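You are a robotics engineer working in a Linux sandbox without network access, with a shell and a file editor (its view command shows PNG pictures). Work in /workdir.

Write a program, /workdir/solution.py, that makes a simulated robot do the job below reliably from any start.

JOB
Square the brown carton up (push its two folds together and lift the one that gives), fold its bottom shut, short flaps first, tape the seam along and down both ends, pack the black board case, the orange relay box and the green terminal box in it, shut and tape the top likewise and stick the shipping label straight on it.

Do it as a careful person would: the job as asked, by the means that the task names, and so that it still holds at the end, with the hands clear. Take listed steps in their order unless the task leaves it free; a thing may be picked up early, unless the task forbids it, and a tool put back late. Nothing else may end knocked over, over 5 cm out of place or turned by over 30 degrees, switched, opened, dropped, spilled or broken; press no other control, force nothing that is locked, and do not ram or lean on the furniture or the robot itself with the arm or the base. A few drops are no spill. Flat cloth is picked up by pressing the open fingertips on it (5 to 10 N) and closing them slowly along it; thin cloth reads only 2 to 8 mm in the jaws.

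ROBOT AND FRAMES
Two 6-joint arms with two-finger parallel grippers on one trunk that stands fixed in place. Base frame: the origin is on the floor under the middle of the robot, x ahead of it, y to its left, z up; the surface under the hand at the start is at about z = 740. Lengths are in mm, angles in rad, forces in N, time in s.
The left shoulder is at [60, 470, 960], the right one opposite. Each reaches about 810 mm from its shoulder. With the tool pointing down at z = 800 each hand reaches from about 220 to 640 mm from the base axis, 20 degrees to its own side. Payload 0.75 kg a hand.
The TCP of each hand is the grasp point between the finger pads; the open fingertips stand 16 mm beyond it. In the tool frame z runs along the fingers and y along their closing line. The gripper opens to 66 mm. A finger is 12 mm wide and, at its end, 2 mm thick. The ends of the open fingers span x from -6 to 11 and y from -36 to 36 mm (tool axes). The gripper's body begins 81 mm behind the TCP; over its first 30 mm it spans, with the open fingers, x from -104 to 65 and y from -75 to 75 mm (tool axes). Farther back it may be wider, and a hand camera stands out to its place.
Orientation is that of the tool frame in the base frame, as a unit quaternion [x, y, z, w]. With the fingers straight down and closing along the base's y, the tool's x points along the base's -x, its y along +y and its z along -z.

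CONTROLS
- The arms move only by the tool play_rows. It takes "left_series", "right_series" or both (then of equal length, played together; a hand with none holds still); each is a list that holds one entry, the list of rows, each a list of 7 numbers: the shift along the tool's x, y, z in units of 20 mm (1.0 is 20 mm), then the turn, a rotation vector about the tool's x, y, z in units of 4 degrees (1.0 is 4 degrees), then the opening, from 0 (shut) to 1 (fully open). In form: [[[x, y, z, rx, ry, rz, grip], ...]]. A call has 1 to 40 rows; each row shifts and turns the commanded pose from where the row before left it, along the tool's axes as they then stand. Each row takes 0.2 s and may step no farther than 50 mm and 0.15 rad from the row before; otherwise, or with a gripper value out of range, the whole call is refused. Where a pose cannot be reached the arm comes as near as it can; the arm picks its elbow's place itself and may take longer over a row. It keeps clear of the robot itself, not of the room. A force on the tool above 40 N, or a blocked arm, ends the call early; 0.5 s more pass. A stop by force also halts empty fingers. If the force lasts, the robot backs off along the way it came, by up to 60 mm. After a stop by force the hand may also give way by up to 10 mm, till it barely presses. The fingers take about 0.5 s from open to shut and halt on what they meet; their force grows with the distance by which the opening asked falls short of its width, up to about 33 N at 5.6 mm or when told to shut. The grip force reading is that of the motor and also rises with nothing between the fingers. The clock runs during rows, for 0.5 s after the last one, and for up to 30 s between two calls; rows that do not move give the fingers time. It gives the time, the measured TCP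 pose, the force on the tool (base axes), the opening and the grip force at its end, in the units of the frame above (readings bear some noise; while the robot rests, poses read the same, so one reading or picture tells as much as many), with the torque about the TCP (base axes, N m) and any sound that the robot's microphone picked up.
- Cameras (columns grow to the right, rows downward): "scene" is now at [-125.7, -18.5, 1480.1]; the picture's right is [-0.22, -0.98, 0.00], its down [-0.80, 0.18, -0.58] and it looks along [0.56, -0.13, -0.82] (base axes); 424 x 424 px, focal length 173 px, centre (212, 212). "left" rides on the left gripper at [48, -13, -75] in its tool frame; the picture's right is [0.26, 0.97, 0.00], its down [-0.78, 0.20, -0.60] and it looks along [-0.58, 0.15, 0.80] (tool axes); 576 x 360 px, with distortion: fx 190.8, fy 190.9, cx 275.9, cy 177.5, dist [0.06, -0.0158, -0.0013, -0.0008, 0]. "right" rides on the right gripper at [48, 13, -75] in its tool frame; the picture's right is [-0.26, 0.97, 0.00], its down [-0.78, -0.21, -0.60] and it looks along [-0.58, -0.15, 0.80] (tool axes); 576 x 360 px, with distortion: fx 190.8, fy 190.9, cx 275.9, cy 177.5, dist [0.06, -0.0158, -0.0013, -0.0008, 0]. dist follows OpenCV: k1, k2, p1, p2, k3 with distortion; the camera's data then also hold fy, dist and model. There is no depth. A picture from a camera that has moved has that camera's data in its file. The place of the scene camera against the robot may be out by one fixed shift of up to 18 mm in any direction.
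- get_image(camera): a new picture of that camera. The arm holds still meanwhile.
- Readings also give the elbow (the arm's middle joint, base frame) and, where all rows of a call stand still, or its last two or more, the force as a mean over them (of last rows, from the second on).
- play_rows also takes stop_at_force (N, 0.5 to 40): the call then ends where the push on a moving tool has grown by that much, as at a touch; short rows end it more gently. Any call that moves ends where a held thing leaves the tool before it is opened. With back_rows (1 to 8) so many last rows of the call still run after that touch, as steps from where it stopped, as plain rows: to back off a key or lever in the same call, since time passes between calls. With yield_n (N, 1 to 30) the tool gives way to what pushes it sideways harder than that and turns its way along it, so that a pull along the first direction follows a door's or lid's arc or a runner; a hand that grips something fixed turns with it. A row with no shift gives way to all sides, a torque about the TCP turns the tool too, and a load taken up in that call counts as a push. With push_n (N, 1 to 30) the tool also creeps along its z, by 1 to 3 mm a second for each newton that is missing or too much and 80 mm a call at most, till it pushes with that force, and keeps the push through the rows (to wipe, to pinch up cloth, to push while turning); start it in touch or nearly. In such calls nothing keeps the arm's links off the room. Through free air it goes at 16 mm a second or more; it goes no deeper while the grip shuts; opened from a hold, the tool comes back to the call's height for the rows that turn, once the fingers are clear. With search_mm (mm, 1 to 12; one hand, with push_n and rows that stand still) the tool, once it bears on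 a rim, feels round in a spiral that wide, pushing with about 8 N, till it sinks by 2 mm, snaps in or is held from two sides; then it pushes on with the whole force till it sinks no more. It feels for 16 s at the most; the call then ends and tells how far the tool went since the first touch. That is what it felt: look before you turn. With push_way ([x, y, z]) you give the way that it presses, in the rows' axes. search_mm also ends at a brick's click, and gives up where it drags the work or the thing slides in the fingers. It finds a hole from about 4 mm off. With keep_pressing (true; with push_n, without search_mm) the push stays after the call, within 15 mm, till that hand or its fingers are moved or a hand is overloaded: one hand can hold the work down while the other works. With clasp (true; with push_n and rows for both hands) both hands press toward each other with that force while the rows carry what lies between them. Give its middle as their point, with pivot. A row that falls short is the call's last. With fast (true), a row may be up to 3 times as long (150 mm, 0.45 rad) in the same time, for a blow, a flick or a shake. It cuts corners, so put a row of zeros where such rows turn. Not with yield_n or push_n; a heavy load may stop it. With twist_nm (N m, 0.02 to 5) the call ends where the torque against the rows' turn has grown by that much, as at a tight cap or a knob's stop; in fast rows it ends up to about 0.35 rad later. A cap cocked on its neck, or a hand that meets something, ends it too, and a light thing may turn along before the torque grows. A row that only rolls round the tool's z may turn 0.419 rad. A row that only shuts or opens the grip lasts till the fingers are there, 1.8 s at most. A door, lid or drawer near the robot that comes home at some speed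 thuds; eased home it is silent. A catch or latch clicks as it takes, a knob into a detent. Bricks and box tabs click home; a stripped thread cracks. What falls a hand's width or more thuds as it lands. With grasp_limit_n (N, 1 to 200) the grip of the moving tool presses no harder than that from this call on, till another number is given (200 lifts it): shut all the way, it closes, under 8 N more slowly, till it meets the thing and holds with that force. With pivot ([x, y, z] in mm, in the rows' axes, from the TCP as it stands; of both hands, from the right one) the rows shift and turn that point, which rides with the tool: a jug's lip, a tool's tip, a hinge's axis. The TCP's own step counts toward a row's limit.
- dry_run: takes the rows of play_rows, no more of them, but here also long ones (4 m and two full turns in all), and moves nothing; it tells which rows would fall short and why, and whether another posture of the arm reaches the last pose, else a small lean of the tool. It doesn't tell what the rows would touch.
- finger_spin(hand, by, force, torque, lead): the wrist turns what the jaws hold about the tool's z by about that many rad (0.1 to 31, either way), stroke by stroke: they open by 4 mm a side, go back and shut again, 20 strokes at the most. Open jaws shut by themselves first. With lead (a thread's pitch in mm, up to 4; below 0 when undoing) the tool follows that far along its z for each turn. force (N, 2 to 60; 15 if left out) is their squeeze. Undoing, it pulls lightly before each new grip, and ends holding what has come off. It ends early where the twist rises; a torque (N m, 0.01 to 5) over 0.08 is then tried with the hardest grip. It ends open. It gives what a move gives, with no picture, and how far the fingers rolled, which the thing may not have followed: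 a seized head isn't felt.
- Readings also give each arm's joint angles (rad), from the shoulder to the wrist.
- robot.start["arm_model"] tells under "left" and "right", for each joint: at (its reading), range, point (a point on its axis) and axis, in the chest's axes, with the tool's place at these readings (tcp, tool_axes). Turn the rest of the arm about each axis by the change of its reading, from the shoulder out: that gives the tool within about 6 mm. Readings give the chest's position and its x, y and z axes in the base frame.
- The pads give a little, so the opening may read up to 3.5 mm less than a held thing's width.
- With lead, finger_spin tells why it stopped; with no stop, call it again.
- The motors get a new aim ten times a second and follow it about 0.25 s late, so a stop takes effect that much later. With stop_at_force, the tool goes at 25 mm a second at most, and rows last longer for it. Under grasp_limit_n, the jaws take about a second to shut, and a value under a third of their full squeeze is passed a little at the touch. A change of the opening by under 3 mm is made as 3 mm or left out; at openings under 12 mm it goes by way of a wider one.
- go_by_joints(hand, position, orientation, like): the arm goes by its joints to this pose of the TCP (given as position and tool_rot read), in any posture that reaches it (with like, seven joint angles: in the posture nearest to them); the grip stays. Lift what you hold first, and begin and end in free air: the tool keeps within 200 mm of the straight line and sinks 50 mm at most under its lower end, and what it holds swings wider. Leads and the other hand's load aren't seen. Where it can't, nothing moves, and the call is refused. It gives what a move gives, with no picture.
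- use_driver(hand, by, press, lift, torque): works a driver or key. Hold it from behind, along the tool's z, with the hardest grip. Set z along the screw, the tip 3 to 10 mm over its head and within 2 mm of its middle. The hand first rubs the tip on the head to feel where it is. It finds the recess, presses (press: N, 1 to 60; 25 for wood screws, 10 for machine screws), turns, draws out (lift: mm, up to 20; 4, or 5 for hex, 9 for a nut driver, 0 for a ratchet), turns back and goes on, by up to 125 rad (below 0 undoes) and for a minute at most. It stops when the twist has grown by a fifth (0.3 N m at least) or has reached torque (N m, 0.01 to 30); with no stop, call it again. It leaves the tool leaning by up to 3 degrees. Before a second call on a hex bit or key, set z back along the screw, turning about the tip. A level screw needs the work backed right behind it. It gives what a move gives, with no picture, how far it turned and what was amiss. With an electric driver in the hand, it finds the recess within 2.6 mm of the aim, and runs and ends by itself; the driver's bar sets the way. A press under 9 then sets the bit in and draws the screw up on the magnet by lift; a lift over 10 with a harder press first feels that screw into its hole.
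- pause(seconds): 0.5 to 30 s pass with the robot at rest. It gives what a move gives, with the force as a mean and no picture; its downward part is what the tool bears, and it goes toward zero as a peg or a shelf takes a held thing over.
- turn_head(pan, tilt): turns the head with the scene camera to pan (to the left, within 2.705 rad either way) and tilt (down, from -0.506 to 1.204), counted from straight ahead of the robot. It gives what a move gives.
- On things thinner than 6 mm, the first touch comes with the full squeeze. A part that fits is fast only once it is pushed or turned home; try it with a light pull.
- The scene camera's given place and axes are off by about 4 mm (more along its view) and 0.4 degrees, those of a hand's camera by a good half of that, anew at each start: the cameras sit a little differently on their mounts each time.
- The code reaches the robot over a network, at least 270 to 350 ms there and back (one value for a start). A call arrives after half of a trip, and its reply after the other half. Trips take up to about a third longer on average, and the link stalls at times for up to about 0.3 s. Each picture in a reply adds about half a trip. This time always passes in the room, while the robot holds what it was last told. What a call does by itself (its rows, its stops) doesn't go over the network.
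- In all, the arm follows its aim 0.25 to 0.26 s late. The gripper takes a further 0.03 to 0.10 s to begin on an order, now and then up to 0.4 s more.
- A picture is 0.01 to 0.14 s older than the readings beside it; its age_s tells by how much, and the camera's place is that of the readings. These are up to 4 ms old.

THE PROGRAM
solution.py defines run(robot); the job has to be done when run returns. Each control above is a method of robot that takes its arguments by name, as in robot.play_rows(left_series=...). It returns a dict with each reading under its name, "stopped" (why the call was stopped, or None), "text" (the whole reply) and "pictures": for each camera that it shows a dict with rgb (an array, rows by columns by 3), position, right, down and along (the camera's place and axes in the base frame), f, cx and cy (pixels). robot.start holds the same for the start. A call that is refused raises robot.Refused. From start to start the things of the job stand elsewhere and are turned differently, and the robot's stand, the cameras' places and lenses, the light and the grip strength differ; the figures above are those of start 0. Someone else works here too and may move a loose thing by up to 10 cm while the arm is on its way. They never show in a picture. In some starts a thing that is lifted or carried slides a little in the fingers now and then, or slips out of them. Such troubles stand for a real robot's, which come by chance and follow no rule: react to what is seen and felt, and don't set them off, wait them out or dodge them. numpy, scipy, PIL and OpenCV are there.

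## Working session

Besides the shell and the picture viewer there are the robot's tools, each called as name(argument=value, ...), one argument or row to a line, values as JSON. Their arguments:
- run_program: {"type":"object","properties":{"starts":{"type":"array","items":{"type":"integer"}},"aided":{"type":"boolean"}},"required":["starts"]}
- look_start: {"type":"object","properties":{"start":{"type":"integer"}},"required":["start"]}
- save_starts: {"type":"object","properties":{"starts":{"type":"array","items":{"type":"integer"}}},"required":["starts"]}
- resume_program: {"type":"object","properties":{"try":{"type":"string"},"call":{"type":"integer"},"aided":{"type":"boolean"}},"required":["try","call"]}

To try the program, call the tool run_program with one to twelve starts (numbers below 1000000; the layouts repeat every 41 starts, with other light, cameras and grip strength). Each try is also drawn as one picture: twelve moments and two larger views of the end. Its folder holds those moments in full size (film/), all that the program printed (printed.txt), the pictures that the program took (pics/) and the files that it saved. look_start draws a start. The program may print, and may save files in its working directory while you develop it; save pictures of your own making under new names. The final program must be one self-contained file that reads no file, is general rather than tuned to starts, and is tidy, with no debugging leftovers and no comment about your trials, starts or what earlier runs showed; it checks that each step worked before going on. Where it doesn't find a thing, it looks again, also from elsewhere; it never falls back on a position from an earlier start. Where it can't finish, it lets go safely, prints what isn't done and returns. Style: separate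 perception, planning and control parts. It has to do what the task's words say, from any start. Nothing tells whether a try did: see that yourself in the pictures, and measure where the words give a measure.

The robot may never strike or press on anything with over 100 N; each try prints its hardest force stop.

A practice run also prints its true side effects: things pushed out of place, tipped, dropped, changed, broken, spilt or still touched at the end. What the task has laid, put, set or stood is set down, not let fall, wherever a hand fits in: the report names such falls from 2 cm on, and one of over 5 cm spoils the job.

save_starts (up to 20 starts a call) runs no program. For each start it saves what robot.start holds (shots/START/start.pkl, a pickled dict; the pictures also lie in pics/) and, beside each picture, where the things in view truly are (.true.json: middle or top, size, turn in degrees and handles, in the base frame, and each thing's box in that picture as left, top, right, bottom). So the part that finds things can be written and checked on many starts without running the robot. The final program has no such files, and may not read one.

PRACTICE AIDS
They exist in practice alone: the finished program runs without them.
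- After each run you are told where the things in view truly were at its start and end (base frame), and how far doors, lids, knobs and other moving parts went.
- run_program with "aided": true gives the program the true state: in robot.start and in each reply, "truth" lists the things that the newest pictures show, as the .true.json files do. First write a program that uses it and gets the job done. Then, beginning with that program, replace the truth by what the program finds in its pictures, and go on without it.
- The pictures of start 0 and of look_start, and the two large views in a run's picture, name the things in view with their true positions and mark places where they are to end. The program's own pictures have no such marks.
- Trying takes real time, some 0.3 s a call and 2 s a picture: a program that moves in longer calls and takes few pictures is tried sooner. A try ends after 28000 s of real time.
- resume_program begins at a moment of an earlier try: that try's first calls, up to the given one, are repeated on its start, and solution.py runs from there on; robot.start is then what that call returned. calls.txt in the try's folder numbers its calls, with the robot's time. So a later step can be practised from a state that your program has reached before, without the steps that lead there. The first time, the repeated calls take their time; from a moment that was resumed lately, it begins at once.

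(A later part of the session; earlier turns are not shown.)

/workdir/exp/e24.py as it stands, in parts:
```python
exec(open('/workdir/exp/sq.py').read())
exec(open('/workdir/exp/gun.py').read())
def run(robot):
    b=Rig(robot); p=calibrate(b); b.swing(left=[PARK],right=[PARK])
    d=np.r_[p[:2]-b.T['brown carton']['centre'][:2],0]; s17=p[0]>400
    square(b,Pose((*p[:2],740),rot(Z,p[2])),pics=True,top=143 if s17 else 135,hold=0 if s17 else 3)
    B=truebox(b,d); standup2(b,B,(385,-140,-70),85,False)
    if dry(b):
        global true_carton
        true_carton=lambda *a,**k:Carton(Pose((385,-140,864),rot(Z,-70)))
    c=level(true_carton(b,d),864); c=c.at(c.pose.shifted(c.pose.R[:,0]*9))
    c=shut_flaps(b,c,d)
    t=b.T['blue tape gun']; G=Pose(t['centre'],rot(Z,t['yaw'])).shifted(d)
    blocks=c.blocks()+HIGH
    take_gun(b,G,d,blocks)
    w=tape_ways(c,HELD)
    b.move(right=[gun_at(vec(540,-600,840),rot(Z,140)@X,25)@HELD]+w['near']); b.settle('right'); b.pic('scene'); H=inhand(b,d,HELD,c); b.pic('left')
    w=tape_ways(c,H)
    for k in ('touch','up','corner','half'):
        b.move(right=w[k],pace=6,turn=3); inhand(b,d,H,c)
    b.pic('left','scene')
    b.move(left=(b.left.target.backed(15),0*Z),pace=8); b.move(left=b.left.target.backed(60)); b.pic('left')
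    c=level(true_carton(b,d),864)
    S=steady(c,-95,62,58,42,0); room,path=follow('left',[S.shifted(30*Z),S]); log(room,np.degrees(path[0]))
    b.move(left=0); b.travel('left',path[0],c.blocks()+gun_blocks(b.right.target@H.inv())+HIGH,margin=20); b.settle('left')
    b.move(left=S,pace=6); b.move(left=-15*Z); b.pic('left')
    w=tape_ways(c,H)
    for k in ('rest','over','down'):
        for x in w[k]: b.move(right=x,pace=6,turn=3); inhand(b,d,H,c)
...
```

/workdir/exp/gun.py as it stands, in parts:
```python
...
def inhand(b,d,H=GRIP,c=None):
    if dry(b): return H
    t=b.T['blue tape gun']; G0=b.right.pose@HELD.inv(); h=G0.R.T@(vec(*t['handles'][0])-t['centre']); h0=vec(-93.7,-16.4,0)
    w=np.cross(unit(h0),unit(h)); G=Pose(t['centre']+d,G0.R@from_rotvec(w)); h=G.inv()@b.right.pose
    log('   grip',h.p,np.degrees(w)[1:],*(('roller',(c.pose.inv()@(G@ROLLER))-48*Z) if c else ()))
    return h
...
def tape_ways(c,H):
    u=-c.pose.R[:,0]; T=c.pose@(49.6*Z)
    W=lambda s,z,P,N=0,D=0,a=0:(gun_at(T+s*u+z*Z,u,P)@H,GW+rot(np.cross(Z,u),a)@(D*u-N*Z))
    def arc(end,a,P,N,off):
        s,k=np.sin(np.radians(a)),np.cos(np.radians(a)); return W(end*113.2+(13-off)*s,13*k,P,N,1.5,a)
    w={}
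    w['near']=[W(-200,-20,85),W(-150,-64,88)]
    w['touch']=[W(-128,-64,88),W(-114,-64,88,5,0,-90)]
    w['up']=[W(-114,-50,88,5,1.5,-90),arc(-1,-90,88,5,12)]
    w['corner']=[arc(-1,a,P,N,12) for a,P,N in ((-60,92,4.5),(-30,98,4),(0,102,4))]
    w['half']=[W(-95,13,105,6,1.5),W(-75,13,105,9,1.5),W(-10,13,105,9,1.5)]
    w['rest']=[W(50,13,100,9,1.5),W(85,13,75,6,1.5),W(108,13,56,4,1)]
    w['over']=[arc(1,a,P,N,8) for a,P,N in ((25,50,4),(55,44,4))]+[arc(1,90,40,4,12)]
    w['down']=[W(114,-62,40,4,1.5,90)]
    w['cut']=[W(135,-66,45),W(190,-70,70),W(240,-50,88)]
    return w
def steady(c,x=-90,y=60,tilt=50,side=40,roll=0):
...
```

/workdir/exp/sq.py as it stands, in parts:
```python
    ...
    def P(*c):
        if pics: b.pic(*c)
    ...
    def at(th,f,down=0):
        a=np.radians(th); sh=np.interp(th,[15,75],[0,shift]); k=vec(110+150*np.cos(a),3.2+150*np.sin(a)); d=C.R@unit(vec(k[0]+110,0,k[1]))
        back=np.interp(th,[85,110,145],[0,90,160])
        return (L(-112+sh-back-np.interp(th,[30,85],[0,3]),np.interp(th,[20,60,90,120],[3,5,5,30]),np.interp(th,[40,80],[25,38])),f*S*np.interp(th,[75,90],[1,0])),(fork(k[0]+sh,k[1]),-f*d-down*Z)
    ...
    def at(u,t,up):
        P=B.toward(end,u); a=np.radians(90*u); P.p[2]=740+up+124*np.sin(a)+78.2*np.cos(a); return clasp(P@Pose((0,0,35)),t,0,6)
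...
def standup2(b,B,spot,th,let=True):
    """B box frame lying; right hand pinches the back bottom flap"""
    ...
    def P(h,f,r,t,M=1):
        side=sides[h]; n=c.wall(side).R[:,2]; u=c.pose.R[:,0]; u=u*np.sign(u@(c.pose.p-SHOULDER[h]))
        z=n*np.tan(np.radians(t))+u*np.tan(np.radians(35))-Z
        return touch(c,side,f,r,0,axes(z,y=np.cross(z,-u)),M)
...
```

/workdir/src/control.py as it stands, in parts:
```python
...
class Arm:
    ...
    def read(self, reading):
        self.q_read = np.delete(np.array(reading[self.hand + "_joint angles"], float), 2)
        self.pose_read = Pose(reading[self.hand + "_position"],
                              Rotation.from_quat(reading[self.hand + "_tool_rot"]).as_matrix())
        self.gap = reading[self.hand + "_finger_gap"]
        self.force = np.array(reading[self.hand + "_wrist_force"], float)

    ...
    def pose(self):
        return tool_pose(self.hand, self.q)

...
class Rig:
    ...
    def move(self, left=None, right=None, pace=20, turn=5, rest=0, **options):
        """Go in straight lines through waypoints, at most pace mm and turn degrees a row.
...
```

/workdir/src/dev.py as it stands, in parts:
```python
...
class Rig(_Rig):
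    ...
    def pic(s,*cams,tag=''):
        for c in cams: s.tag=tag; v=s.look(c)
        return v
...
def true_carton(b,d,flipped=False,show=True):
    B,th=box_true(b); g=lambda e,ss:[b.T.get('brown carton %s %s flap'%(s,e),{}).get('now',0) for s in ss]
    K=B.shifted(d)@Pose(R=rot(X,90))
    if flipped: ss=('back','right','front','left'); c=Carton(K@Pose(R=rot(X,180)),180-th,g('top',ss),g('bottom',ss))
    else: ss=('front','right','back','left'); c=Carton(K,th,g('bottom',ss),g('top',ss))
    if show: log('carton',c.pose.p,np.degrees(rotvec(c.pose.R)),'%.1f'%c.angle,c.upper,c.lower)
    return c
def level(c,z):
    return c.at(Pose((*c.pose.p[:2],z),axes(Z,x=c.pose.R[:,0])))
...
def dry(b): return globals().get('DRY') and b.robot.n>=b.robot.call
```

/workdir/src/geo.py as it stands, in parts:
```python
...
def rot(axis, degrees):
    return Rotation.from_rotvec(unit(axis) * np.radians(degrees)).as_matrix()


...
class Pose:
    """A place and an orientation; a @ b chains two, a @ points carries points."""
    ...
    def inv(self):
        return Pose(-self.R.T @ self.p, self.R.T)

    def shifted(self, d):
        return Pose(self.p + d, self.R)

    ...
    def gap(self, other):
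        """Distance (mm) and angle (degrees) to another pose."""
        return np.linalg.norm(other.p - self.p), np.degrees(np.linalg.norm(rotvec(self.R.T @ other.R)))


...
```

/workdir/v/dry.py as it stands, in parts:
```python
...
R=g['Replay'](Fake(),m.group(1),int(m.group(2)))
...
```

View /workdir/v/a.png

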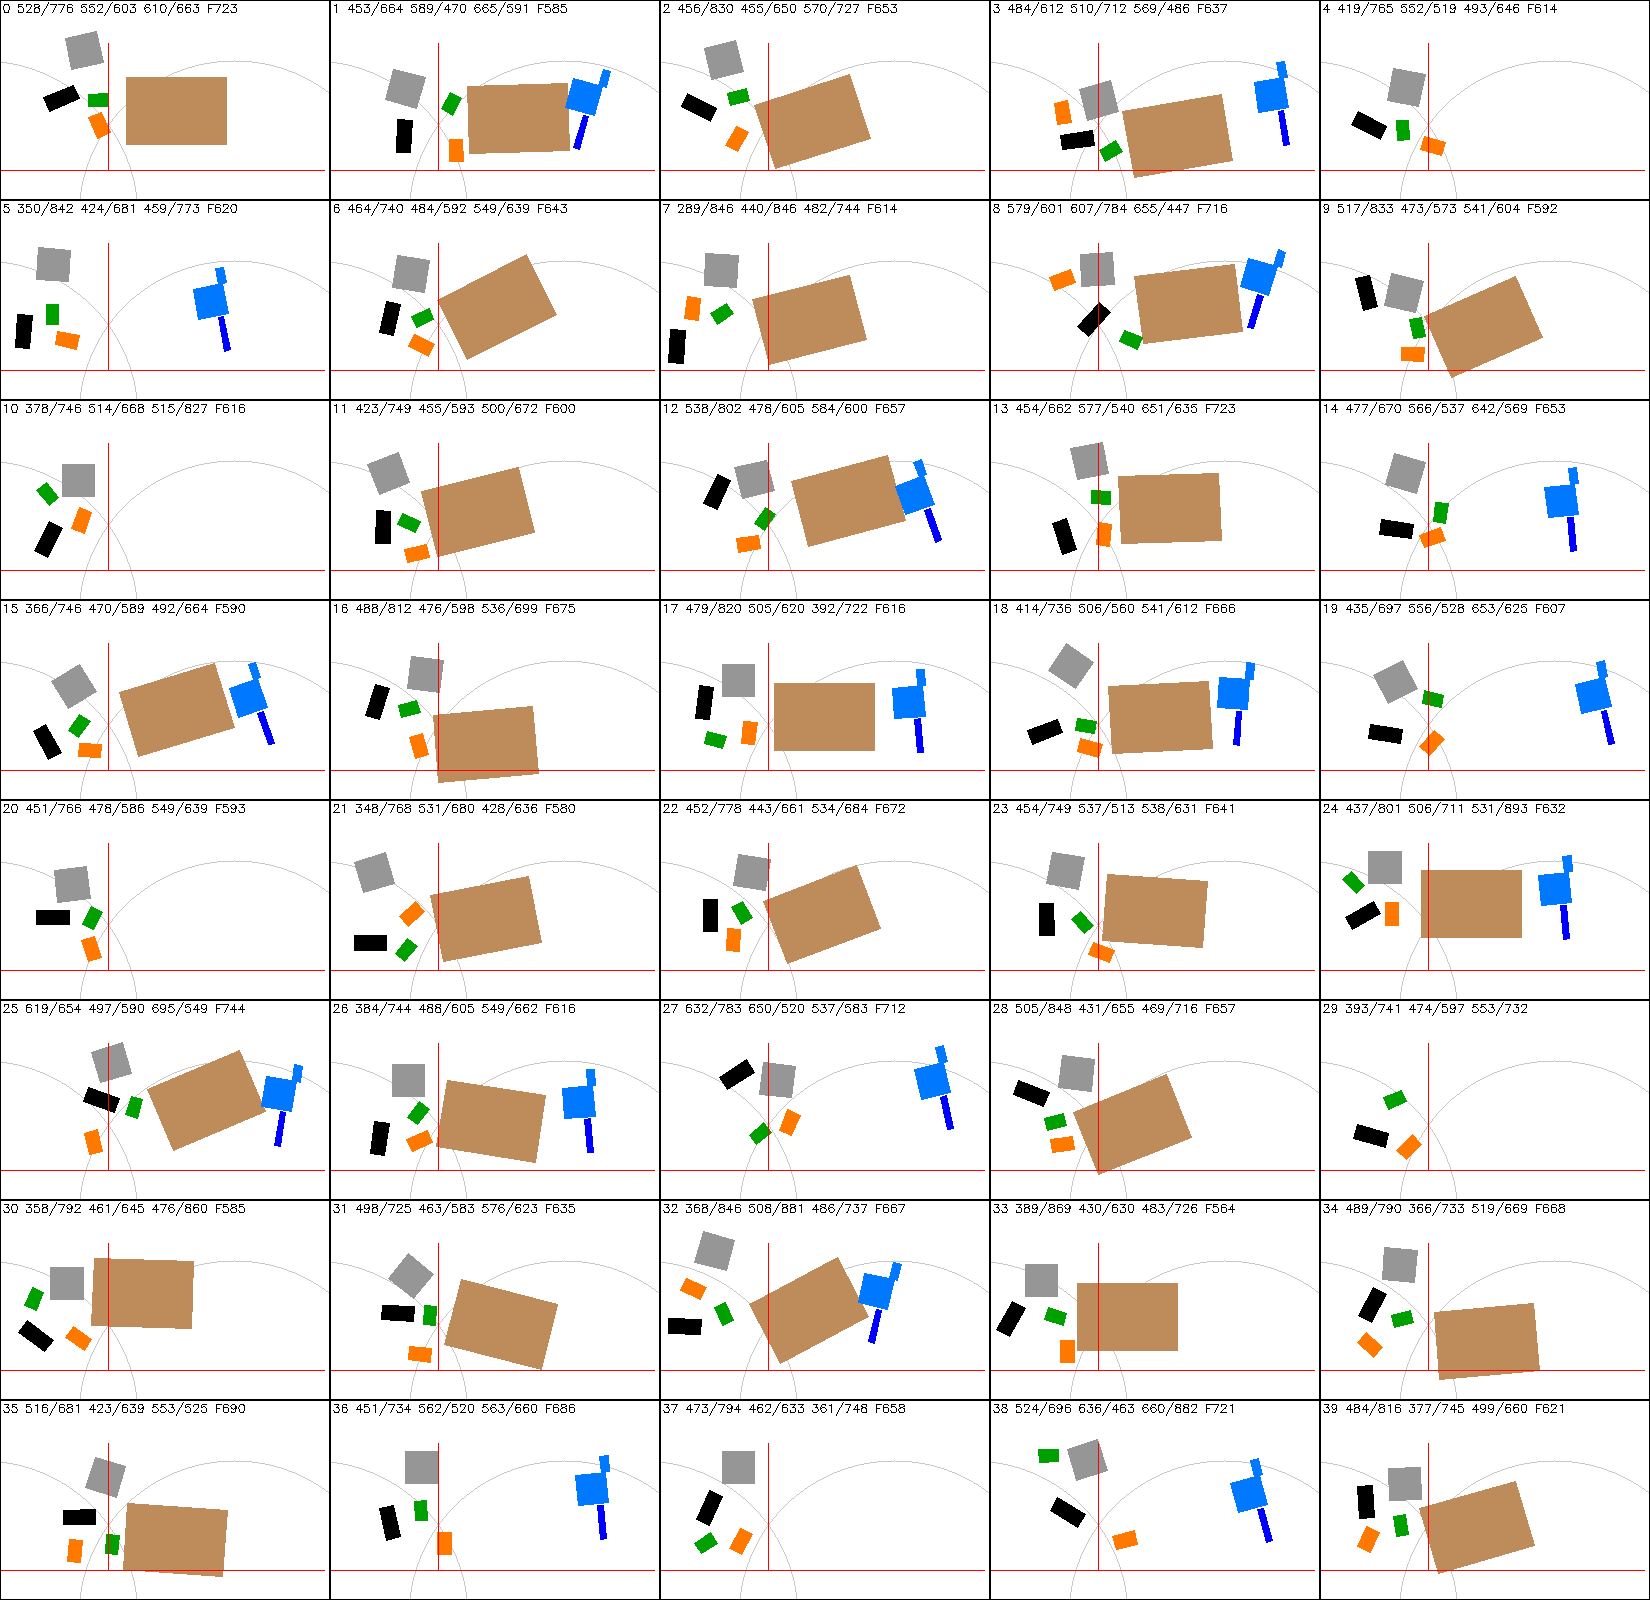

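```bash
cd /workdir; python3 - <<'E'
s=open('exp/e24.py').read()
s=s.replace("standup2(b,B,(385,-140,-70),85,False)","""end=standup2(b,B,(385,-118,-81),85,False)
    c=level(true_carton(b,d),864); c=c.at(c.pose.shifted(c.pose.R[:,0]*9)); M=Pose((385,-140,864),rot(Z,-70))@c.pose.inv(); P=b.right.target
    b.move(right=[P.shifted(20*Z),(M@P).shifted(20*Z),M@P],pace=6,turn=2)""")
open('exp/e24.py','w').write(s)
E
./mk exp/e24.py 022_start17 33; timeout 250 python3 v/dry.py
```

```text
21:36:31  File "solution.py", line 934
    global true_carton
    ^^^^^^^^^^^^^^^^^^
SyntaxError: name 'true_carton' is used prior to global declaration
Traceback (most recent call last):
  File "/workdir/v/dry.py", line 4, in <module>
    exec(compile(src,'solution.py','exec'),g)
         ~~~~~~~^^^^^^^^^^^^^^^^^^^^^^^^^^
  File "solution.py", line 934
SyntaxError: name 'true_carton' is used prior to global declaration
```

resume_program(
  try="022_start17",
  call=33,
  aided=true,
)

```text
start 17: the program crashed; ended at 82 s after 0 calls; force stops 0; side effects: sp carton back bottom is still touched; picture: runs/038_start17/film.png
truly, at the start (base frame, mm): brown carton middle [425.0, -135.0, 742.0], turned -90.0 degrees; black board case middle [479.0, 236.0, 753.0], turned 173.0 degrees; brown carton inside top [383.0, -135.0, 818.0], turned -90.0 degrees; orange relay box middle [367.0, 69.0, 757.0], turned 174.0 degrees; green terminal box middle [341.0, 196.0, 755.0], turned 75.0 degrees; shipping label middle [535.0, 110.0, 815.0], turned -90.0 degrees; brown carton back bottom flap middle [339.0, -285.0, 751.0], turned to 0.0 degrees (shut 90.0, open 0.0); brown carton front bottom flap middle [339.0, -135.0, 742.0], turned to 0.0 degrees (shut 90.0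, open 0.0); brown carton back wall middle [425.0, -285.0, 751.0], turned to 178.0 degrees (shut 90.0, open 0.0); brown carton left bottom flap middle [343.0, -100.0, 748.0], turned to 0.0 degrees (shut 90.0, open 0.0); brown carton left wall middle [425.0, -100.0, 748.0], turned to 2.0 degrees (shut 90.0, open 0.0); brown carton back top flap middle [511.0, -285.0, 751.0], turned to 0.0 degrees (shut 90.0, open 0.0); brown carton front top flap middle [511.0, -135.0, 742.0], turned to 0.0 degrees (shut 90.0, open 0.0); brown carton left top flap middle [507.0, -100.0, 748.0], turned to 0.0 degrees (shut 90.0, open 0.0); label feeder middle [561.0, 110.0, 777.0], turned -90.0 degrees; blue tape gun middle [449.0, -533.0, 769.0], turned 5.0 degrees
truly, at the end (base frame, mm): brown carton middle [302.0, -136.0, 868.0], turned -91.0 degrees; black board case middle [479.0, 236.0, 753.0], turned 173.0 degrees; brown carton inside top [379.0, -139.0, 910.0], turned -91.0 degrees; orange relay box middle [367.0, 69.0, 757.0], turned 174.0 degrees; green terminal box middle [341.0, 196.0, 755.0], turned 75.0 degrees; shipping label middle [535.0, 110.0, 815.0], turned -90.0 degrees; brown carton back bottom flap middle [454.0, -159.0, 954.0], turned to 0.0 degrees (shut 90.0, open 0.0); brown carton right bottom flap middle [375.0, -261.0, 946.0], turned to -0.0 degrees (shut 90.0, open 0.0); brown carton back wall middle [455.0, -156.0, 868.0], turned to 96.5 degrees (shut 90.0, open 0.0); brown carton front bottom flap middle [302.0, -139.0, 954.0], turned to 0.1 degrees (shut 90.0, open 0.0); brown carton right wall middle [376.0, -258.0, 864.0], turned to 83.5 degrees (shut 90.0, open 0.0); brown carton left bottom flap middle [381.0, -37.0, 954.0], turned to 0.0 degrees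 (shut 90.0, open 0.0); label feeder middle [561.0, 110.0, 777.0], turned -90.0 degrees; brown carton left wall middle [381.0, -34.0, 872.0], turned to 83.5 degrees (shut 90.0, open 0.0); brown carton back top flap middle [455.0, -153.0, 782.0], turned to 0.5 degrees (shut 90.0, open 0.0); brown carton right top flap middle [376.0, -255.0, 781.0], turned to -0.0 degrees (shut 90.0, open 0.0)
truly, parts that move: brown carton back bottom flap turns from 90 (shut) to 0 (open) degrees: 0 at the start, 0 to 0 on the way, 0 at the end; brown carton front bottom flap turns from 90 (shut) to 0 (open) degrees: 0 at the start, 0 to 0.1 on the way, 0.1 at the end; brown carton back wall turns from 90 (shut) to 0 (open) degrees: 178 at the start, 96.5 to 178 on the way, 96.5 at the end; brown carton left bottom flap turns from 90 (shut) to 0 (open) degrees: 0 at the start, 0 to 0 on the way, 0 at the end; brown carton left wall turns from 90 (shut) to 0 (open) degrees: 2 at the start, 2 to 83.5 on the way, 83.5 at the end; brown carton back top flap turns from 90 (shut) to 0 (open) degrees: 0 at the start, 0 to 0.5 on the way, 0.5 at the end; brown carton front top flap turns from 90 (shut) to 0 (open) degrees: 0 at the start, 0 to 0 on the way, 0 at the end; brown carton left top flap turns from 90 (shut) to 0 (open) degrees: 0 at the start, 0 to 0 on the way, 0 at the end
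Traceback (most recent call last):
  File "solution.py", line 934
    global true_carton
    ^^^^^^^^^^^^^^^^^^
SyntaxError: name 'true_carton' is used prior to global declaration
```

```bash
cd /workdir; ./lg 33
```

```text
21:36:59
runs/038_start17
  File "<frozen runpy>", line 266, in _get_code_from_file
  File "solution.py", line 934
    global true_carton
    ^^^^^^^^^^^^^^^^^^
SyntaxError: name 'true_carton' is used prior to global declarationawk: fatal: cannot open file `runs/038_start17/log.txt' for reading: No such file or directory
```

```bash
cd /workdir; sed -i '/global true_carton/d; s/^        true_carton=lambda/        globals()["true_carton"]=lambda/' exp/e24.py; ./mk exp/e24.py 022_start17 33; timeout 250 python3 v/dry.py
```

```text
21:37:05
replay differs from call 28
carton [ 376.5 -143.1  867.6] [  1.8   1.8 -91.1] 83.5 [ 0.1 -0.  -0.   0. ] [ 0.2 -0.   0.5  0. ]
[ -18.1   15.1  118.2 -172.7  -49.3  -28. ] [ -17.    25.2  120.3 -170.7  -37.1  -29.5]
[ -18.1   15.1  118.2 -172.7  -49.3  -28. ]
[ -39.8   48.1   91.1 -142.1  -91.1  -62.4]
0.45190790679482795 [ 38.6  42.   63.1  61.1  68.1 -94.6]

#129 pic right 
```

```bash
cd /workdir; grep -n "standup2" runs/022_start17/solution.py runs/031_start17/solution.py; grep -n "Replay(robot," runs/03[0-3]*/solution.py
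```

```text
runs/022_start17/solution.py:868:    B=truebox(b,d); standup2(b,B,(375,-140,-90),85); b.pic('scene'); B=truebox(b,d)
runs/031_start17/solution.py:896:    B=truebox(b,d); standup2(b,B,(385,-118,-81),85,False)
runs/030_start17/solution.py:902:def run(robot): _run(Replay(robot,'022_start17',33))
runs/031_start17/solution.py:901:def run(robot): _run(Replay(robot,'020_start17',20))
runs/032_start17/solution.py:921:def run(robot): _run(Replay(robot,'031_start17',79))
runs/033_start17/solution.py:921:def run(robot): _run(Replay(robot,'032_start17',98))
```

```bash
cd /workdir; ./lg 20 031 | head -22
```

```text
21:37:20
runs/031_start17
#20 pic scene 
box [ 419.6 -174.6 818.3] [0. 0. 0.6] 85.0
0.14281716580352954 [ 0.7 0.6 2.9 2.9 1.9 -1.6]
#21 L(425 175 903) e(1 -3 1)1 F(10 -5 -4) R(426 -303 959) e(-0 -1 -1)1 F(3 1 -5) g29.9 Lw=85.0 
#22 R(278 -228 914) e(7 8 20)7 F(3 3 6) g29.9 Lw=85.0 right hand out of reach, approached as far as the arm can: row 23 (row 23: the arm would meet the robot's body; shor
#23 pic right 
#24 R(303 -223 897) e(0 -3 2)0 F(-4 -3 -9) g29.9 Lw=83.5 |carton (427 -173 742) y-87 t0 
#25 R(303 -219 892) e(-0 1 -2)0 F(-0 -1 8) g29.9 Lw=83.5 
#26 R(302 -220 895) e(-1 -1 0)1 F(-0 0 -13) g29.9 Lw=83.5 
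#27 R(302 -220 897) e(-1 -1 3)0 F(2 2 0) g2.4 Lw=83.5 |carton (424 -174 743) y-87 t1 
#28 R(303 -222 914) e(-1 -2 -1)1 F(-0 2 -14) g2.4 Lw=83.5 |carton (418 -175 758) y-87 t3 
#29 R(378 -191 1045) e(0 -3 3)1 F(-7 -3 -2) g2.4 Lw=83.5 |carton (349 -152 851) y-84 t47 
#30 pic scene 
#31 R(469 -151 1004) e(1 -2 3)1 F(-11 -2 -2) g2.4 Lw=83.5 |carton (315 -128 877) y-82 t88 
#32 pic scene 
#33 R(469 -148 991) e(2 1 10)2 F(5 2 8) g2.4 Lw=83.3 |carton (314 -125 868) y-82 t90 
carton [ 389.1 -120.1 868.1] [ 1.9 1.6 -81.9] 83.3 [ 0.1 -0. 0.7 0. ] [ 0.1 -0. 0. 0. ]
#34 L(423 177 905) e(-1 -1 2)1 F(4 -1 -2) g49.6 Lw=83.2 
#35 L(447 30 975) e(2 -1 2)1 F(-10 8 -1) g49.6 Lw=83.1 
#36 L(445 30 972) e(-1 -1 -1)1 F(-2 -1 2) g49.6 Lw=83.1 |carton (314 -124 868) y-82 t90 
```

```bash
cd /workdir; ./mk exp/e24.py 031_start17 33; timeout 250 python3 v/dry.py
```

```text
21:37:27
carton [ 389.1 -120.1  868.1] [  1.9   1.6 -81.9] 83.3 [ 0.1 -0.   0.7  0. ] [ 0.1 -0.   0.   0. ]
[ -18.1   15.1  118.2 -172.7  -49.3  -28. ] [ -17.    25.2  120.3 -170.7  -37.1  -29.5]
[ -18.1   15.1  118.2 -172.7  -49.3  -28. ]
[ -39.8   48.1   91.1 -142.1  -91.1  -62.4]
0.45190790679482795 [ 38.6  42.   63.1  61.1  68.1 -94.6]

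#129 pic right 
```

resume_program(
  try="031_start17",
  call=33,
  aided=true,
)

```text
start 17: the program crashed; ended at 266 s after 78 calls; force stops 0; side effects: sp relays on the floor; sp terminals on the floor; sp gun is still touched; picture: runs/039_start17/film.png
truly, at the start (base frame, mm): brown carton middle [425.0, -135.0, 742.0], turned -90.0 degrees; black board case middle [479.0, 236.0, 753.0], turned 173.0 degrees; brown carton inside top [383.0, -135.0, 818.0], turned -90.0 degrees; orange relay box middle [367.0, 69.0, 757.0], turned 174.0 degrees; green terminal box middle [341.0, 196.0, 755.0], turned 75.0 degrees; shipping label middle [535.0, 110.0, 815.0], turned -90.0 degrees; brown carton back bottom flap middle [339.0, -285.0, 751.0], turned to 0.0 degrees (shut 90.0, open 0.0); brown carton front bottom flap middle [339.0, -135.0, 742.0], turned to 0.0 degrees (shut 90.0, open 0.0); brown carton back wall middle [425.0, -285.0, 751.0], turned to 178.0 degrees (shut 90.0, open 0.0); brown carton left bottom flap middle [343.0, -100.0, 748.0], turned to 0.0 degrees (shut 90.0, open 0.0); brown carton left wall middle [425.0, -100.0, 748.0], turned to 2.0 degrees (shut 90.0, open 0.0); brown carton back top flap middle [511.0, -285.0, 751.0], turned to 0.0 degrees (shut 90.0, open 0.0); brown carton front top flap middle [511.0, -135.0, 742.0], turned to 0.0 degrees (shut 90.0, open 0.0); brown carton left top flap middle [507.0, -100.0, 748.0], turned to 0.0 degrees (shut 90.0, open 0.0); label feeder middle [561.0, 110.0, 777.0], turned -90.0 degrees; blue tape gun middle [449.0, -533.0, 769.0], turned 5.0 degrees
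truly, at the end (base frame, mm): brown carton middle [188.0, 134.0, 858.0], turned -88.0 degrees; brown carton back wall middle [341.0, 139.0, 864.0], turned to 90.1 degrees (shut 90.0, open 0.0); blue tape gun middle [352.0, 80.0, 1049.0], turned -52.0 degrees; brown carton back bottom flap middle [309.0, 138.0, 935.0], turned to 51.4 degrees (shut 90.0, open 0.0); brown carton back top flap middle [344.0, 139.0, 778.0], turned to 0.9 degrees (shut 90.0, open 0.0); brown carton left bottom flap middle [260.0, 210.0, 907.0], turned to 87.1 degrees (shut 90.0, open 0.0); brown carton front bottom flap middle [215.0, 135.0, 931.0], turned to 51.4 degrees (shut 90.0, open 0.0); label feeder middle [561.0, 110.0, 777.0], turned -90.0 degrees
truly, parts that move: brown carton back bottom flap turns from 90 (shut) to 0 (open) degrees: 0 at the start, -1.8 to 90.3 on the way, 51.4 at the end; brown carton front bottom flap turns from 90 (shut) to 0 (open) degrees: 0 at the start, -0.5 to 90.3 on the way, 51.4 at the end; brown carton back wall turns from 90 (shut) to 0 (open) degrees: 178 at the start, 82.4 to 178 on the way, 90.1 at the end; brown carton left bottom flap turns from 90 (shut) to 0 (open) degrees: 0 at the start, 0 to 99.7 on the way, 87.1 at the end; brown carton left wall turns from 90 (shut) to 0 (open) degrees: 2 at the start, 2 to 97.6 on the way, 89.9 at the end; brown carton back top flap turns from 90 (shut) to 0 (open) degrees: 0 at the start, -2.2 to 2.1 on the way, 0.9 at the end; brown carton front top flap turns from 90 (shut) to 0 (open) degrees: 0 at the start, -4.6 to 1 on the way, -1.3 at the end; brown carton left top flap turns from 90 (shut) to 0 (open) degrees: 0 at the start, 0 to 1 on the way, 1 at the end
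Traceback (most recent call last):
  File "solution.py", line 969, in run
    def run(robot): _run(Replay(robot,'031_start17',33))
                    ~~~~^^^^^^^^^^^^^^^^^^^^^^^^^^^^^^^^
  File "solution.py", line 953, in run
    for x in w[k]: b.move(right=x,pace=6,turn=3); inhand(b,d,H,c)
                   ~~~~~~^^^^^^^^^^^^^^^^^^^^^^^
  File "solution.py", line 355, in move
    raise Trouble("the %s arm cannot reach %s" % (hand, pose.p.round()))
<run_path>.Trouble: the right arm cannot reach [ 317.  166. 1099.]
```

```bash
cd /workdir; ./lg 33
```

```text
21:41:25
runs/039_start17
#33 R(469 -148 991) e(2 1 10)2 F(5 2 8) g2.4 BB=1 |carton (314 -125 868) y-82 t90 
carton [ 389.1 -120.1 868.1] [ 1.9 1.6 -81.9] 83.3 [ 0.1 -0. 0.7 0. ] [ 0.1 -0. 0. 0. ]
#34 R(466 -145 987) e(2 -1 6)1 F(3 1 5) g2.4 Lw=81.0 |carton (309 -153 865) y-70 t90 
carton [ 382.6 -134.7 865.1] [ 0.5 0.4 -69.6] 81.0 [ 0.1 -0. 1.2 0. ] [ 0.1 -0. 0. 0. ]
#35 L(423 177 906) e(-1 -1 3)1 F(3 -2 -2) g49.6 
#36 L(406 25 976) e(1 0 3)1 F(1 -2 -4) g49.6 
#37 L(405 23 971) e(-0 -2 -2)1 F(-7 5 1) g49.6 
#38 L(404 25 973) e(-1 0 -0)1 F(8 -9 -3) g49.6 
#39 L(406 25 974) e(1 0 1)1 F(9 -8 -2) g49.6 
#40 L(423 -27 970) e(-2 -0 -2)0 F(-12 16 3) g50.0 R(468 -144 987) e(3 -0 6)2 F(2 -4 8) g2.7 LB=24 Lw=97.6 |carton (323 -195 864) y-69 t90 
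#41 L(434 -51 956) e(0 -0 1)0 F(-10 15 7) g50.0 R(472 -151 987) e(7 -6 6)2 F(-3 -5 7) g2.7 BB=-2 LB=51 Lw=94.4 
#42 L(434 -51 920) e(1 -1 -1)1 F(1 -2 7) g49.6 R(472 -151 986) e(7 -6 5)2 F(-5 -4 7) g2.7 BB=0 BT=2 LB=97 Lw=87.4 |carton (318 -177 864) y-69 t90 
#43 L(435 -51 919) e(2 -0 -2)0 F(2 -0 9) g2.7 R(471 -150 986) e(7 -6 5)2 F(-4 -5 3) g2.7 LB=93 
#44 pic left 
#45 R(472 -150 987) e(7 -6 6)2 F(-3 -0 0) g29.6 
#46 R(479 -182 1018) e(1 -1 6)1 F(2 1 -5) g29.6 
carton [ 389.4 -150.6 864. ] [ -0. 0. -69.6] 87.4 [ 0.1 -0. 0.3 93. ] [ 1. -0. 1.6 0. ]
#47 R(480 -183 1018) e(1 -2 7)1 F(4 2 -4) 
#48 R(455 -280 980) e(3 -1 6)1 F(11 1 -0) 
#49 R(450 -279 973) e(-2 -0 -1)0 F(0 0 4) 
#50 R(453 -279 973) e(0 0 -1)0 F(-6 -0 -1) 
#51 L(433 -52 919) e(0 -1 -2)0 F(-8 9 8) g2.7 R(431 -230 970) e(3 -1 -2)0 F(15 -2 -1) RB=36 
#52 L(430 -54 919) e(-3 -3 -2)1 F(-6 7 10) g2.7 R(410 -213 954) e(5 -4 -1)1 F(13 0 1) BT=-1 RB=61 |carton (311 -176 864) y-71 t90 
#53 L(431 -53 919) e(-2 -3 -2)0 F(-2 3 11) g2.7 R(403 -209 926) e(3 1 5)1 F(2 -1 13) RB=90 
#54 pic scene 
#55 L(432 -50 919) e(4 2 -0)3 F(0 2 11) g7.5 BB=30 BT=2 LB=100 |carton (323 -171 864) y-70 t90 
#56 R(423 -268 984) e(1 1 -0)0 F(2 1 -5) 
carton [ 393.7 -145.3 864. ] [ -0. 0. -70.1] 87.4 [-0.5 91.8 30.6 99.6] [ 1. -0. 1.3 0. ]
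#57 R(308 -221 982) e(1 0 0)0 F(1 1 3) FT=-5 
#58 L(429 -52 919) e(2 0 -0)3 F(6 4 10) g7.5 R(355 -202 981) e(1 -1 -1)1 F(-12 -4 2) BT=-0 FB=32 |carton (321 -172 864) y-70 t90 
#59 L(429 -52 918) e(1 1 -0)3 F(2 4 11) g7.5 R(377 -194 959) e(2 -0 0)0 F(-8 -2 4) FB=61 FT=-3 
#60 L(428 -53 919) e(-0 -0 1)3 F(-4 6 11) g7.5 R(386 -191 930) e(3 -0 -1)0 F(-4 -2 7) BT=-2 FB=90 |carton (318 -173 864) y-70 t90 
#61 L(437 -56 920) e(-1 -1 0)1 F(-5 10 4) g5.8 R(388 -194 930) e(5 -3 -1)0 F(1 -1 14) BB=25 LB=96 |carton (321 -173 864) y-72 t90 
#62 pic scene 
#63 L(446 -53 926) e(8 2 6)1 F(-4 10 5) g29.2 BB=15 
#64 L(396 -6 967) e(2 1 0)1 F(6 -10 -4) g29.6 FT=1 LB=90 |carton (318 -173 864) y-71 t90 
carton [ 389.9 -147.9 864. ] [ 0. 0. -70.7] 87.4 [90.3 90. 14.8 90. ] [ 0.7 -0. -1.7 0. ]
#65 L(396 -6 967) e(2 1 -0)1 F(6 -10 -4) 
#66 L(406 -79 1028) e(-0 -1 -1)0 F(-10 13 -3) 
#67 L(407 -80 989) e(0 -2 -0)1 F(1 -3 4) 
#68 L(408 -77 991) e(1 1 2)0 F(12 -14 0) 
#69 L(406 -78 987) e(-0 0 -2)0 F(-6 7 0) 
#70 L(406 -78 992) e(-0 -0 3)1 F(5 -6 -4) 
#71 L(367 -93 969) e(-5 -3 4)2 F(4 1 9) R(386 -191 930) e(4 -0 -1)1 F(-4 -3 12) BB=50 
#72 L(359 -97 930) e(-11 -6 -1)1 F(-4 4 14) R(387 -191 930) e(4 0 -1)0 F(0 1 12) BB=90 
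#73 L(359 -97 930) e(-10 -6 -1)1 F(-8 12 26) R(387 -191 930) e(4 0 -1)0 F(1 0 4) 
#74 R(393 -248 999) e(-0 1 -0)0 F(2 2 -5) BT=1 FT=-2 |carton (321 -172 864) y-71 t90 
#75 pic scene 
#76 pic right 
carton [ 393.8 -146.8 864. ] [ -0. 0. -70.7] 87.5 [90.3 90. 90.3 90. ] [-1.9 -0. 0.9 0. ]
[ -18.1 15.1 118.2 -172.7 -49.3 -28. ] [ -17. 25.2 120.3 -170.7 -37.1 -29.5]
#77 R(395 -248 1002) e(2 -0 2)0 F(4 2 -3) g44.2 
#78 R(393 -559 827) e(-1 0 -2)1 F(0 -0 2) g44.2 |carton (323 -172 864) y-71 t90 
[ -18.3 15.6 118.1 -172.4 -49.5 -28.3]
#79 R(394 -559 828) e(-1 1 -1)0 F(5 -2 -5) g44.2 
#80 R(396 -559 831) e(2 0 2)1 F(6 -2 -5) g44.2 
#81 R(394 -558 828) e(-1 1 -1)0 F(-3 1 2) g44.2 
#82 pic right 
#83 R(395 -553 768) e(1 -0 0)0 F(2 -0 4) g44.2 
#84 R(395 -551 761) e(1 1 1)0 F(0 -0 4) g44.2 
#85 R(395 -551 760) e(1 1 0)0 F(-1 0 7) g21.8 
 grip [-54.6 -17.8 -8.8] [0.4 0.2]
#86 R(398 -592 788) e(-0 -0 -1)1 F(-8 6 2) g21.8 FT=-3 
 grip [-54.4 -18.6 -7.7] [1.7 0.4]
[ -39.8 48.1 91.1 -142.1 -91.1 -62.4]
#87 R(396 -591 807) e(-1 1 -2)2 F(7 -8 -11) g21.8 
 grip [-53.9 -18.8 -8.5] [2.3 0.2]
#88 pic right 
#89 R(463 -308 1051) e(-1 1 4)1 F(1 -1 2) g21.8 
#90 R(463 -308 1046) e(-0 1 -0)0 F(-1 -1 -1) g21.8 
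#91 pic scene 
 grip [-57.7 -16.6 -8.8] [2.4 0.3] roller [148.6 7.9 -65.5]
#92 pic left 
#93 R(449 -271 1048) e(-3 4 -2)3 F(-5 -8 -2) g21.8 |carton (325 -172 864) y-71 t90 
 grip [-57.9 -17. -9.2] [4.1 1.9] roller [126.2 1.9 -65.9]
#94 R(449 -269 1111) e(-3 7 -3)3 F(3 -1 -11) g22.1 
 grip [-58.2 -16.6 -9.2] [6.8 4. ] roller [129.6 10.9 -3.8]
#95 R(467 -317 1108) e(0 3 -6)2 F(9 4 -2) g22.1 
 grip [-59. -15.7 -10. ] [7.4 3.7] roller [127.6 12.3 0.8]
#96 R(444 -245 1096) e(8 -14 -14)8 F(-2 -14 -5) g27.9 |gun (450 -280 1039) y-53 t95 
 grip [-62.5 -16.8 -10. ] [ 8.7 21.6] roller [126.5 15.5 -21.8]
#97 pic left 
#98 pic scene 
#99 L(366 -82 947) e(0 -1 6)1 F(6 -10 -1) BB=75 FB=56 FT=-1 Lw=88.3 |carton (319 -114 864) y-66 t90 |gun (442 -250 1031) y11 t100 heard: rip 
#100 L(352 -41 984) e(0 -1 0)0 F(7 -12 -2) BB=52 FB=52 LB=88 RB=88 |carton (294 -69 864) y-74 t90 
#101 pic left 
carton [366.6 -46.5 864. ] [ -0. 0. -73.7] 88.5 [52.5 88.2 52.3 88.2] [-1.3 -0. 1.3 1. ]
0.6203627579489512 [ 30.6 31.9 81.3 61.5 74. -107.8]
#102 L(352 -40 985) e(-0 0 1)1 F(8 -11 -1) 
#103 L(403 69 959) e(-1 -1 0)0 F(-1 1 2) 
#104 L(403 71 958) e(-0 0 -0)0 F(-9 6 -0) 
#105 L(406 70 937) e(3 -0 9)1 F(2 -0 8) BB=54 
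#106 L(406 71 930) e(3 1 1)1 F(2 -1 18) BB=66 BT=-2 Lw=89.0 |carton (288 -71 864) y-73 t90 
#107 pic left 
#108 R(408 -87 1099) e(25 -27 -18)13 F(0 -21 -4) g31.3 BT=2 |carton (286 -61 867) y-76 t90 |gun (419 -137 1042) y-61 t98 
 grip [-71.6 -18.4 -9.7] [11.8 24.6] roller [116.2 35.9 -18.1]
#109 R(340 61 1114) e(-9 4 -13)2 F(-3 -14 -6) g21.8 BB=51 |carton (188 134 858) y-88 t88 heard: snap, thud, thud 
 grip [-77.6 -16.1 -9.3] [16. 3.2] roller [-78.2 36.7 -14.5]
#110 R(324 140 1099) e(-0 -1 -11)2 F(-1 -16 -4) g21.8 
 grip [-77. -17.6 -7.5] [15.7 3.7] roller [-81.2 45. -1.8]
#111 pic left 
    for x in w[k]: b.move(right=x,pace=6,turn=3); inhand(b,d,H,c)
                   ~~~~~~^^^^^^^^^^^^^^^^^^^^^^^
  File "solution.py", line 355, in move
    raise Trouble("the %s arm cannot reach %s" % (hand, pose.p.round()))
<run_path>.Trouble: the right arm cannot reach [ 317.  166. 1099.]
```

```bash
cd /workdir; python3 v/show.py last 2 1.0 -7 -6 -5 -4
```

```text
last 19
```

View /workdir/v/a.png

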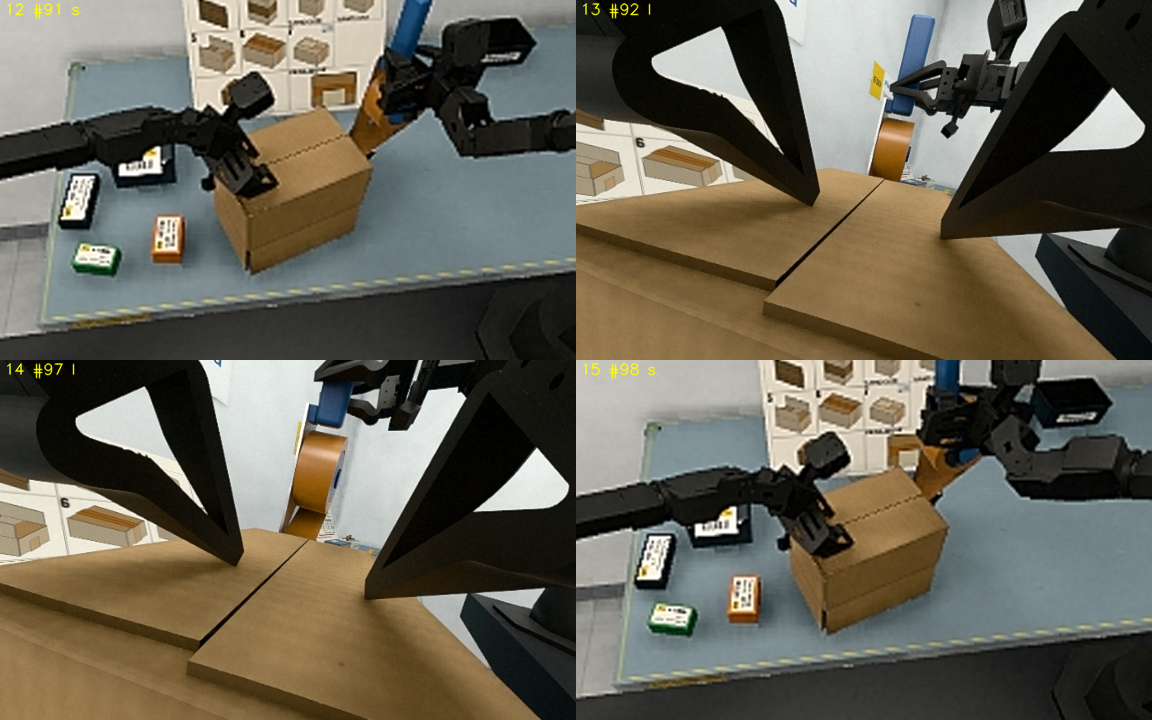

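```bash
cd /workdir; python3 v/show.py last 2 1.0 10 11; ./lg 98 033 | head -40
```

```text
last 19
21:42:42
runs/033_start17
#98 pic right 
0.2252823474749488
#99 R(440 -339 1049) e(-1 -0 3)1 F(0 -0 2) g21.8 
#100 R(441 -339 1045) e(0 0 -1)0 F(-5 -5 -2) g21.8 
#101 pic scene 
 grip [-57.8 -17.2 -9.4] [4. 0.7] roller [152.2 13.8 -58. ]
#102 pic left 
#103 R(438 -318 1047) e(0 -0 -2)0 F(0 1 -10) g21.8 
 grip [-57.8 -17.1 -9.7] [3.9 0.6] roller [128.6 -0.1 -55.3]
#104 R(436 -312 1049) e(-1 2 0)2 F(-6 -6 -4) g21.8 
 grip [-57. -16.3 -9.5] [4.3 1.1] roller [128.8 0. -54.6]
#105 pic left 
#106 pic scene 
#107 R(437 -310 1075) e(-1 4 -4)2 F(2 -0 -12) g21.8 
 grip [-57.1 -17.3 -9.4] [4.2 1.3] roller [129. -1.8 -29.2]
#108 R(436 -310 1099) e(-1 4 -4)2 F(2 1 -11) g21.8 
 grip [-56.4 -16.6 -9.7] [4.7 1.5] roller [129.2 -0.6 -4.3]
#109 pic scene 
#110 R(432 -264 1117) e(5 -10 -6)4 F(-3 -10 -1) g22.1 heard: rip 
 grip [-58.3 -17. -8.6] [4.1 4. ] roller [126.1 0.8 4.1]
#111 pic left 
#112 R(417 -183 1123) e(3 -4 -4)4 F(-2 -8 2) g24.5 |gun (418 -225 1076) y-78 t93 
 grip [-58.7 -16.7 -7.5] [ 5. 12.] roller [107.1 4.8 14.7]
#113 pic left 
#114 R(404 -117 1120) e(1 -1 -6)1 F(-3 -8 0) g23.8 heard: rip, rip 
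 grip [-58.7 -17. -6.8] [ 3.2 10.2] roller [48.1 -2.4 14.4]
#115 pic left 
#116 pic scene 
```

View /workdir/v/a.png

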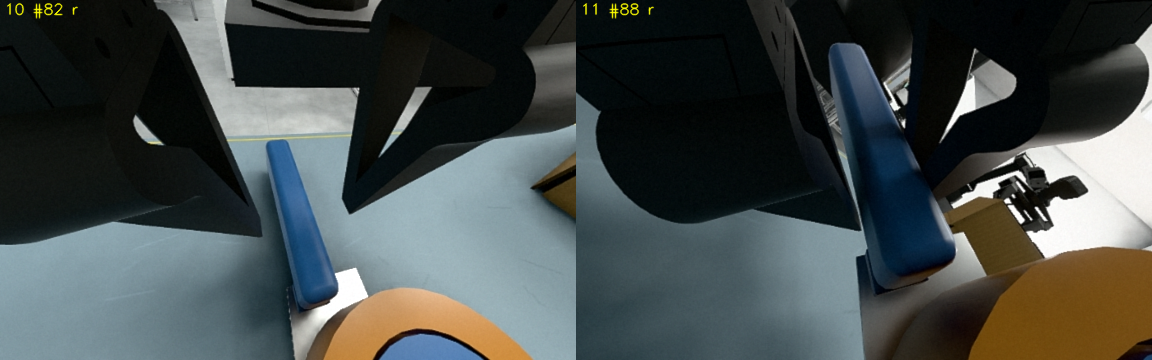

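```bash
cd /workdir; python3 - <<'E'
s=open('exp/gun.py').read()
a=s.index("    w['touch']"); b=s.index("    return w")
s=s[:a]+"""    w['touch']=[W(-128,-64,88),W(-120,-64,88,4,0,-90)]
    w['up']=[W(-120,-50,88,4,4,-90),W(-120,0,90,4,4,-90)]
    w['corner']=[W(-118,14,96,3,4,-70),W(-106,19,104,0,4,-35),W(-94,15,106,3,4)]
    w['half']=[W(-80,13,106,9,4),W(20,13,106,9,4)]
    w['rest']=[W(96,13,106,9,4),W(110,13,98,5,4)]
    w['over']=[W(120,10,80,3,4,30),W(123,2,60,3,4,65),W(120,-10,42,3,4,90)]
    w['down']=[W(118,-30,40,4,4,90),W(118,-64,40,4,4,90)]
    w['cut']=[W(135,-66,45),W(190,-70,70),W(240,-50,88)]
"""+s[b:]
open('exp/gun.py','w').write(s)
s=open('exp/e24.py').read()
s=s.replace("        b.move(right=w[k],pace=6,turn=3); inhand(b,d,H,c)\n    b.pic('left','scene')","        for x in w[k]: b.move(right=x,pace=6,turn=3); inhand(b,d,H,c)\n    b.pic('left','scene')\n    if not dry(b) and b.right.pose.gap(b.right.target)[0]>18: return")
open('exp/e24.py','w').write(s)
E
./mk exp/e24.py 039_start17 92; timeout 250 python3 v/dry.py
```

```text
21:43:19
carton [ 395.8 -146.6  864. ] [ -0.    0.  -70.7] 87.7 [90.3 90.  90.3 90. ] [-3.5 -0.   0.9  0. ]
0.38873428668605103 [ 38.4  45.9  56.   60.   70.5 -92. ]
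carton [ 395.8 -146.6  864. ] [ -0.    0.  -70.7] 87.7 [90.3 90.  90.3 90. ] [-3.5 -0.   0.9  0. ]

#146 pic right 
```

resume_program(
  try="039_start17",
  call=92,
  aided=true,
)

```text
start 17: the program ran to its end; ended at 344 s after 56 calls; force stops 0; side effects: none; picture: runs/040_start17/film.png
truly, at the start (base frame, mm): brown carton middle [425.0, -135.0, 742.0], turned -90.0 degrees; black board case middle [479.0, 236.0, 753.0], turned 173.0 degrees; brown carton inside top [383.0, -135.0, 818.0], turned -90.0 degrees; orange relay box middle [367.0, 69.0, 757.0], turned 174.0 degrees; green terminal box middle [341.0, 196.0, 755.0], turned 75.0 degrees; shipping label middle [535.0, 110.0, 815.0], turned -90.0 degrees; brown carton back bottom flap middle [339.0, -285.0, 751.0], turned to 0.0 degrees (shut 90.0, open 0.0); brown carton front bottom flap middle [339.0, -135.0, 742.0], turned to 0.0 degrees (shut 90.0, open 0.0); brown carton back wall middle [425.0, -285.0, 751.0], turned to 178.0 degrees (shut 90.0, open 0.0); brown carton left bottom flap middle [343.0, -100.0, 748.0], turned to 0.0 degrees (shut 90.0, open 0.0); brown carton left wall middle [425.0, -100.0, 748.0], turned to 2.0 degrees (shut 90.0, open 0.0); brown carton back top flap middle [511.0, -285.0, 751.0], turned to 0.0 degrees (shut 90.0, open 0.0); brown carton front top flap middle [511.0, -135.0, 742.0], turned to 0.0 degrees (shut 90.0, open 0.0); brown carton left top flap middle [507.0, -100.0, 748.0], turned to 0.0 degrees (shut 90.0, open 0.0); label feeder middle [561.0, 110.0, 777.0], turned -90.0 degrees; blue tape gun middle [449.0, -533.0, 769.0], turned 5.0 degrees
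truly, at the end (base frame, mm): brown carton middle [317.0, -166.0, 864.0], turned -73.0 degrees; black board case middle [479.0, 236.0, 753.0], turned 173.0 degrees; brown carton inside top [390.0, -143.0, 906.0], turned -73.0 degrees; orange relay box middle [367.0, 69.0, 757.0], turned 174.0 degrees; green terminal box middle [341.0, 196.0, 755.0], turned 75.0 degrees; shipping label middle [535.0, 110.0, 815.0], turned -90.0 degrees; brown carton right wall middle [424.0, -253.0, 864.0], turned to 87.7 degrees (shut 90.0, open 0.0); brown carton right bottom flap middle [414.0, -216.0, 908.0], turned to 89.7 degrees (shut 90.0, open 0.0); brown carton right top flap middle [423.0, -253.0, 782.0], turned to -0.0 degrees (shut 90.0, open 0.0); brown carton front bottom flap middle [353.0, -155.0, 912.0], turned to 89.9 degrees (shut 90.0, open 0.0); brown carton back bottom flap middle [429.0, -138.0, 912.0], turned to 90.0 degrees (shut 90.0, open 0.0); brown carton back wall middle [465.0, -126.0, 864.0], turned to 92.3 degrees (shut 90.0, open 0.0); brown carton front top flap middle [316.0, -166.0, 778.0], turned to -0.9 degrees (shut 90.0, open 0.0); brown carton back top flap middle [465.0, -127.0, 778.0], turned to 1.1 degrees (shut 90.0, open 0.0); brown carton left bottom flap middle [368.0, -76.0, 908.0], turned to 89.7 degrees (shut 90.0, open 0.0); blue tape gun middle [449.0, -533.0, 769.0], turned 8.0 degrees
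truly, parts that move: brown carton back bottom flap turns from 90 (shut) to 0 (open) degrees: 0 at the start, -1.8 to 90.3 on the way, 90 at the end; brown carton front bottom flap turns from 90 (shut) to 0 (open) degrees: 0 at the start, -0.5 to 90.3 on the way, 89.9 at the end; brown carton back wall turns from 90 (shut) to 0 (open) degrees: 178 at the start, 82.4 to 178 on the way, 92.3 at the end; brown carton left bottom flap turns from 90 (shut) to 0 (open) degrees: 0 at the start, 0 to 99.7 on the way, 89.7 at the end; brown carton left wall turns from 90 (shut) to 0 (open) degrees: 2 at the start, 2 to 97.6 on the way, 87.7 at the end; brown carton back top flap turns from 90 (shut) to 0 (open) degrees: 0 at the start, -2.2 to 2.8 on the way, 1.1 at the end; brown carton front top flap turns from 90 (shut) to 0 (open) degrees: 0 at the start, -5.8 to 1.8 on the way, -0.9 at the end; brown carton left top flap turns from 90 (shut) to 0 (open) degrees: 0 at the start, 0 to 0 on the way, 0 at the end
```

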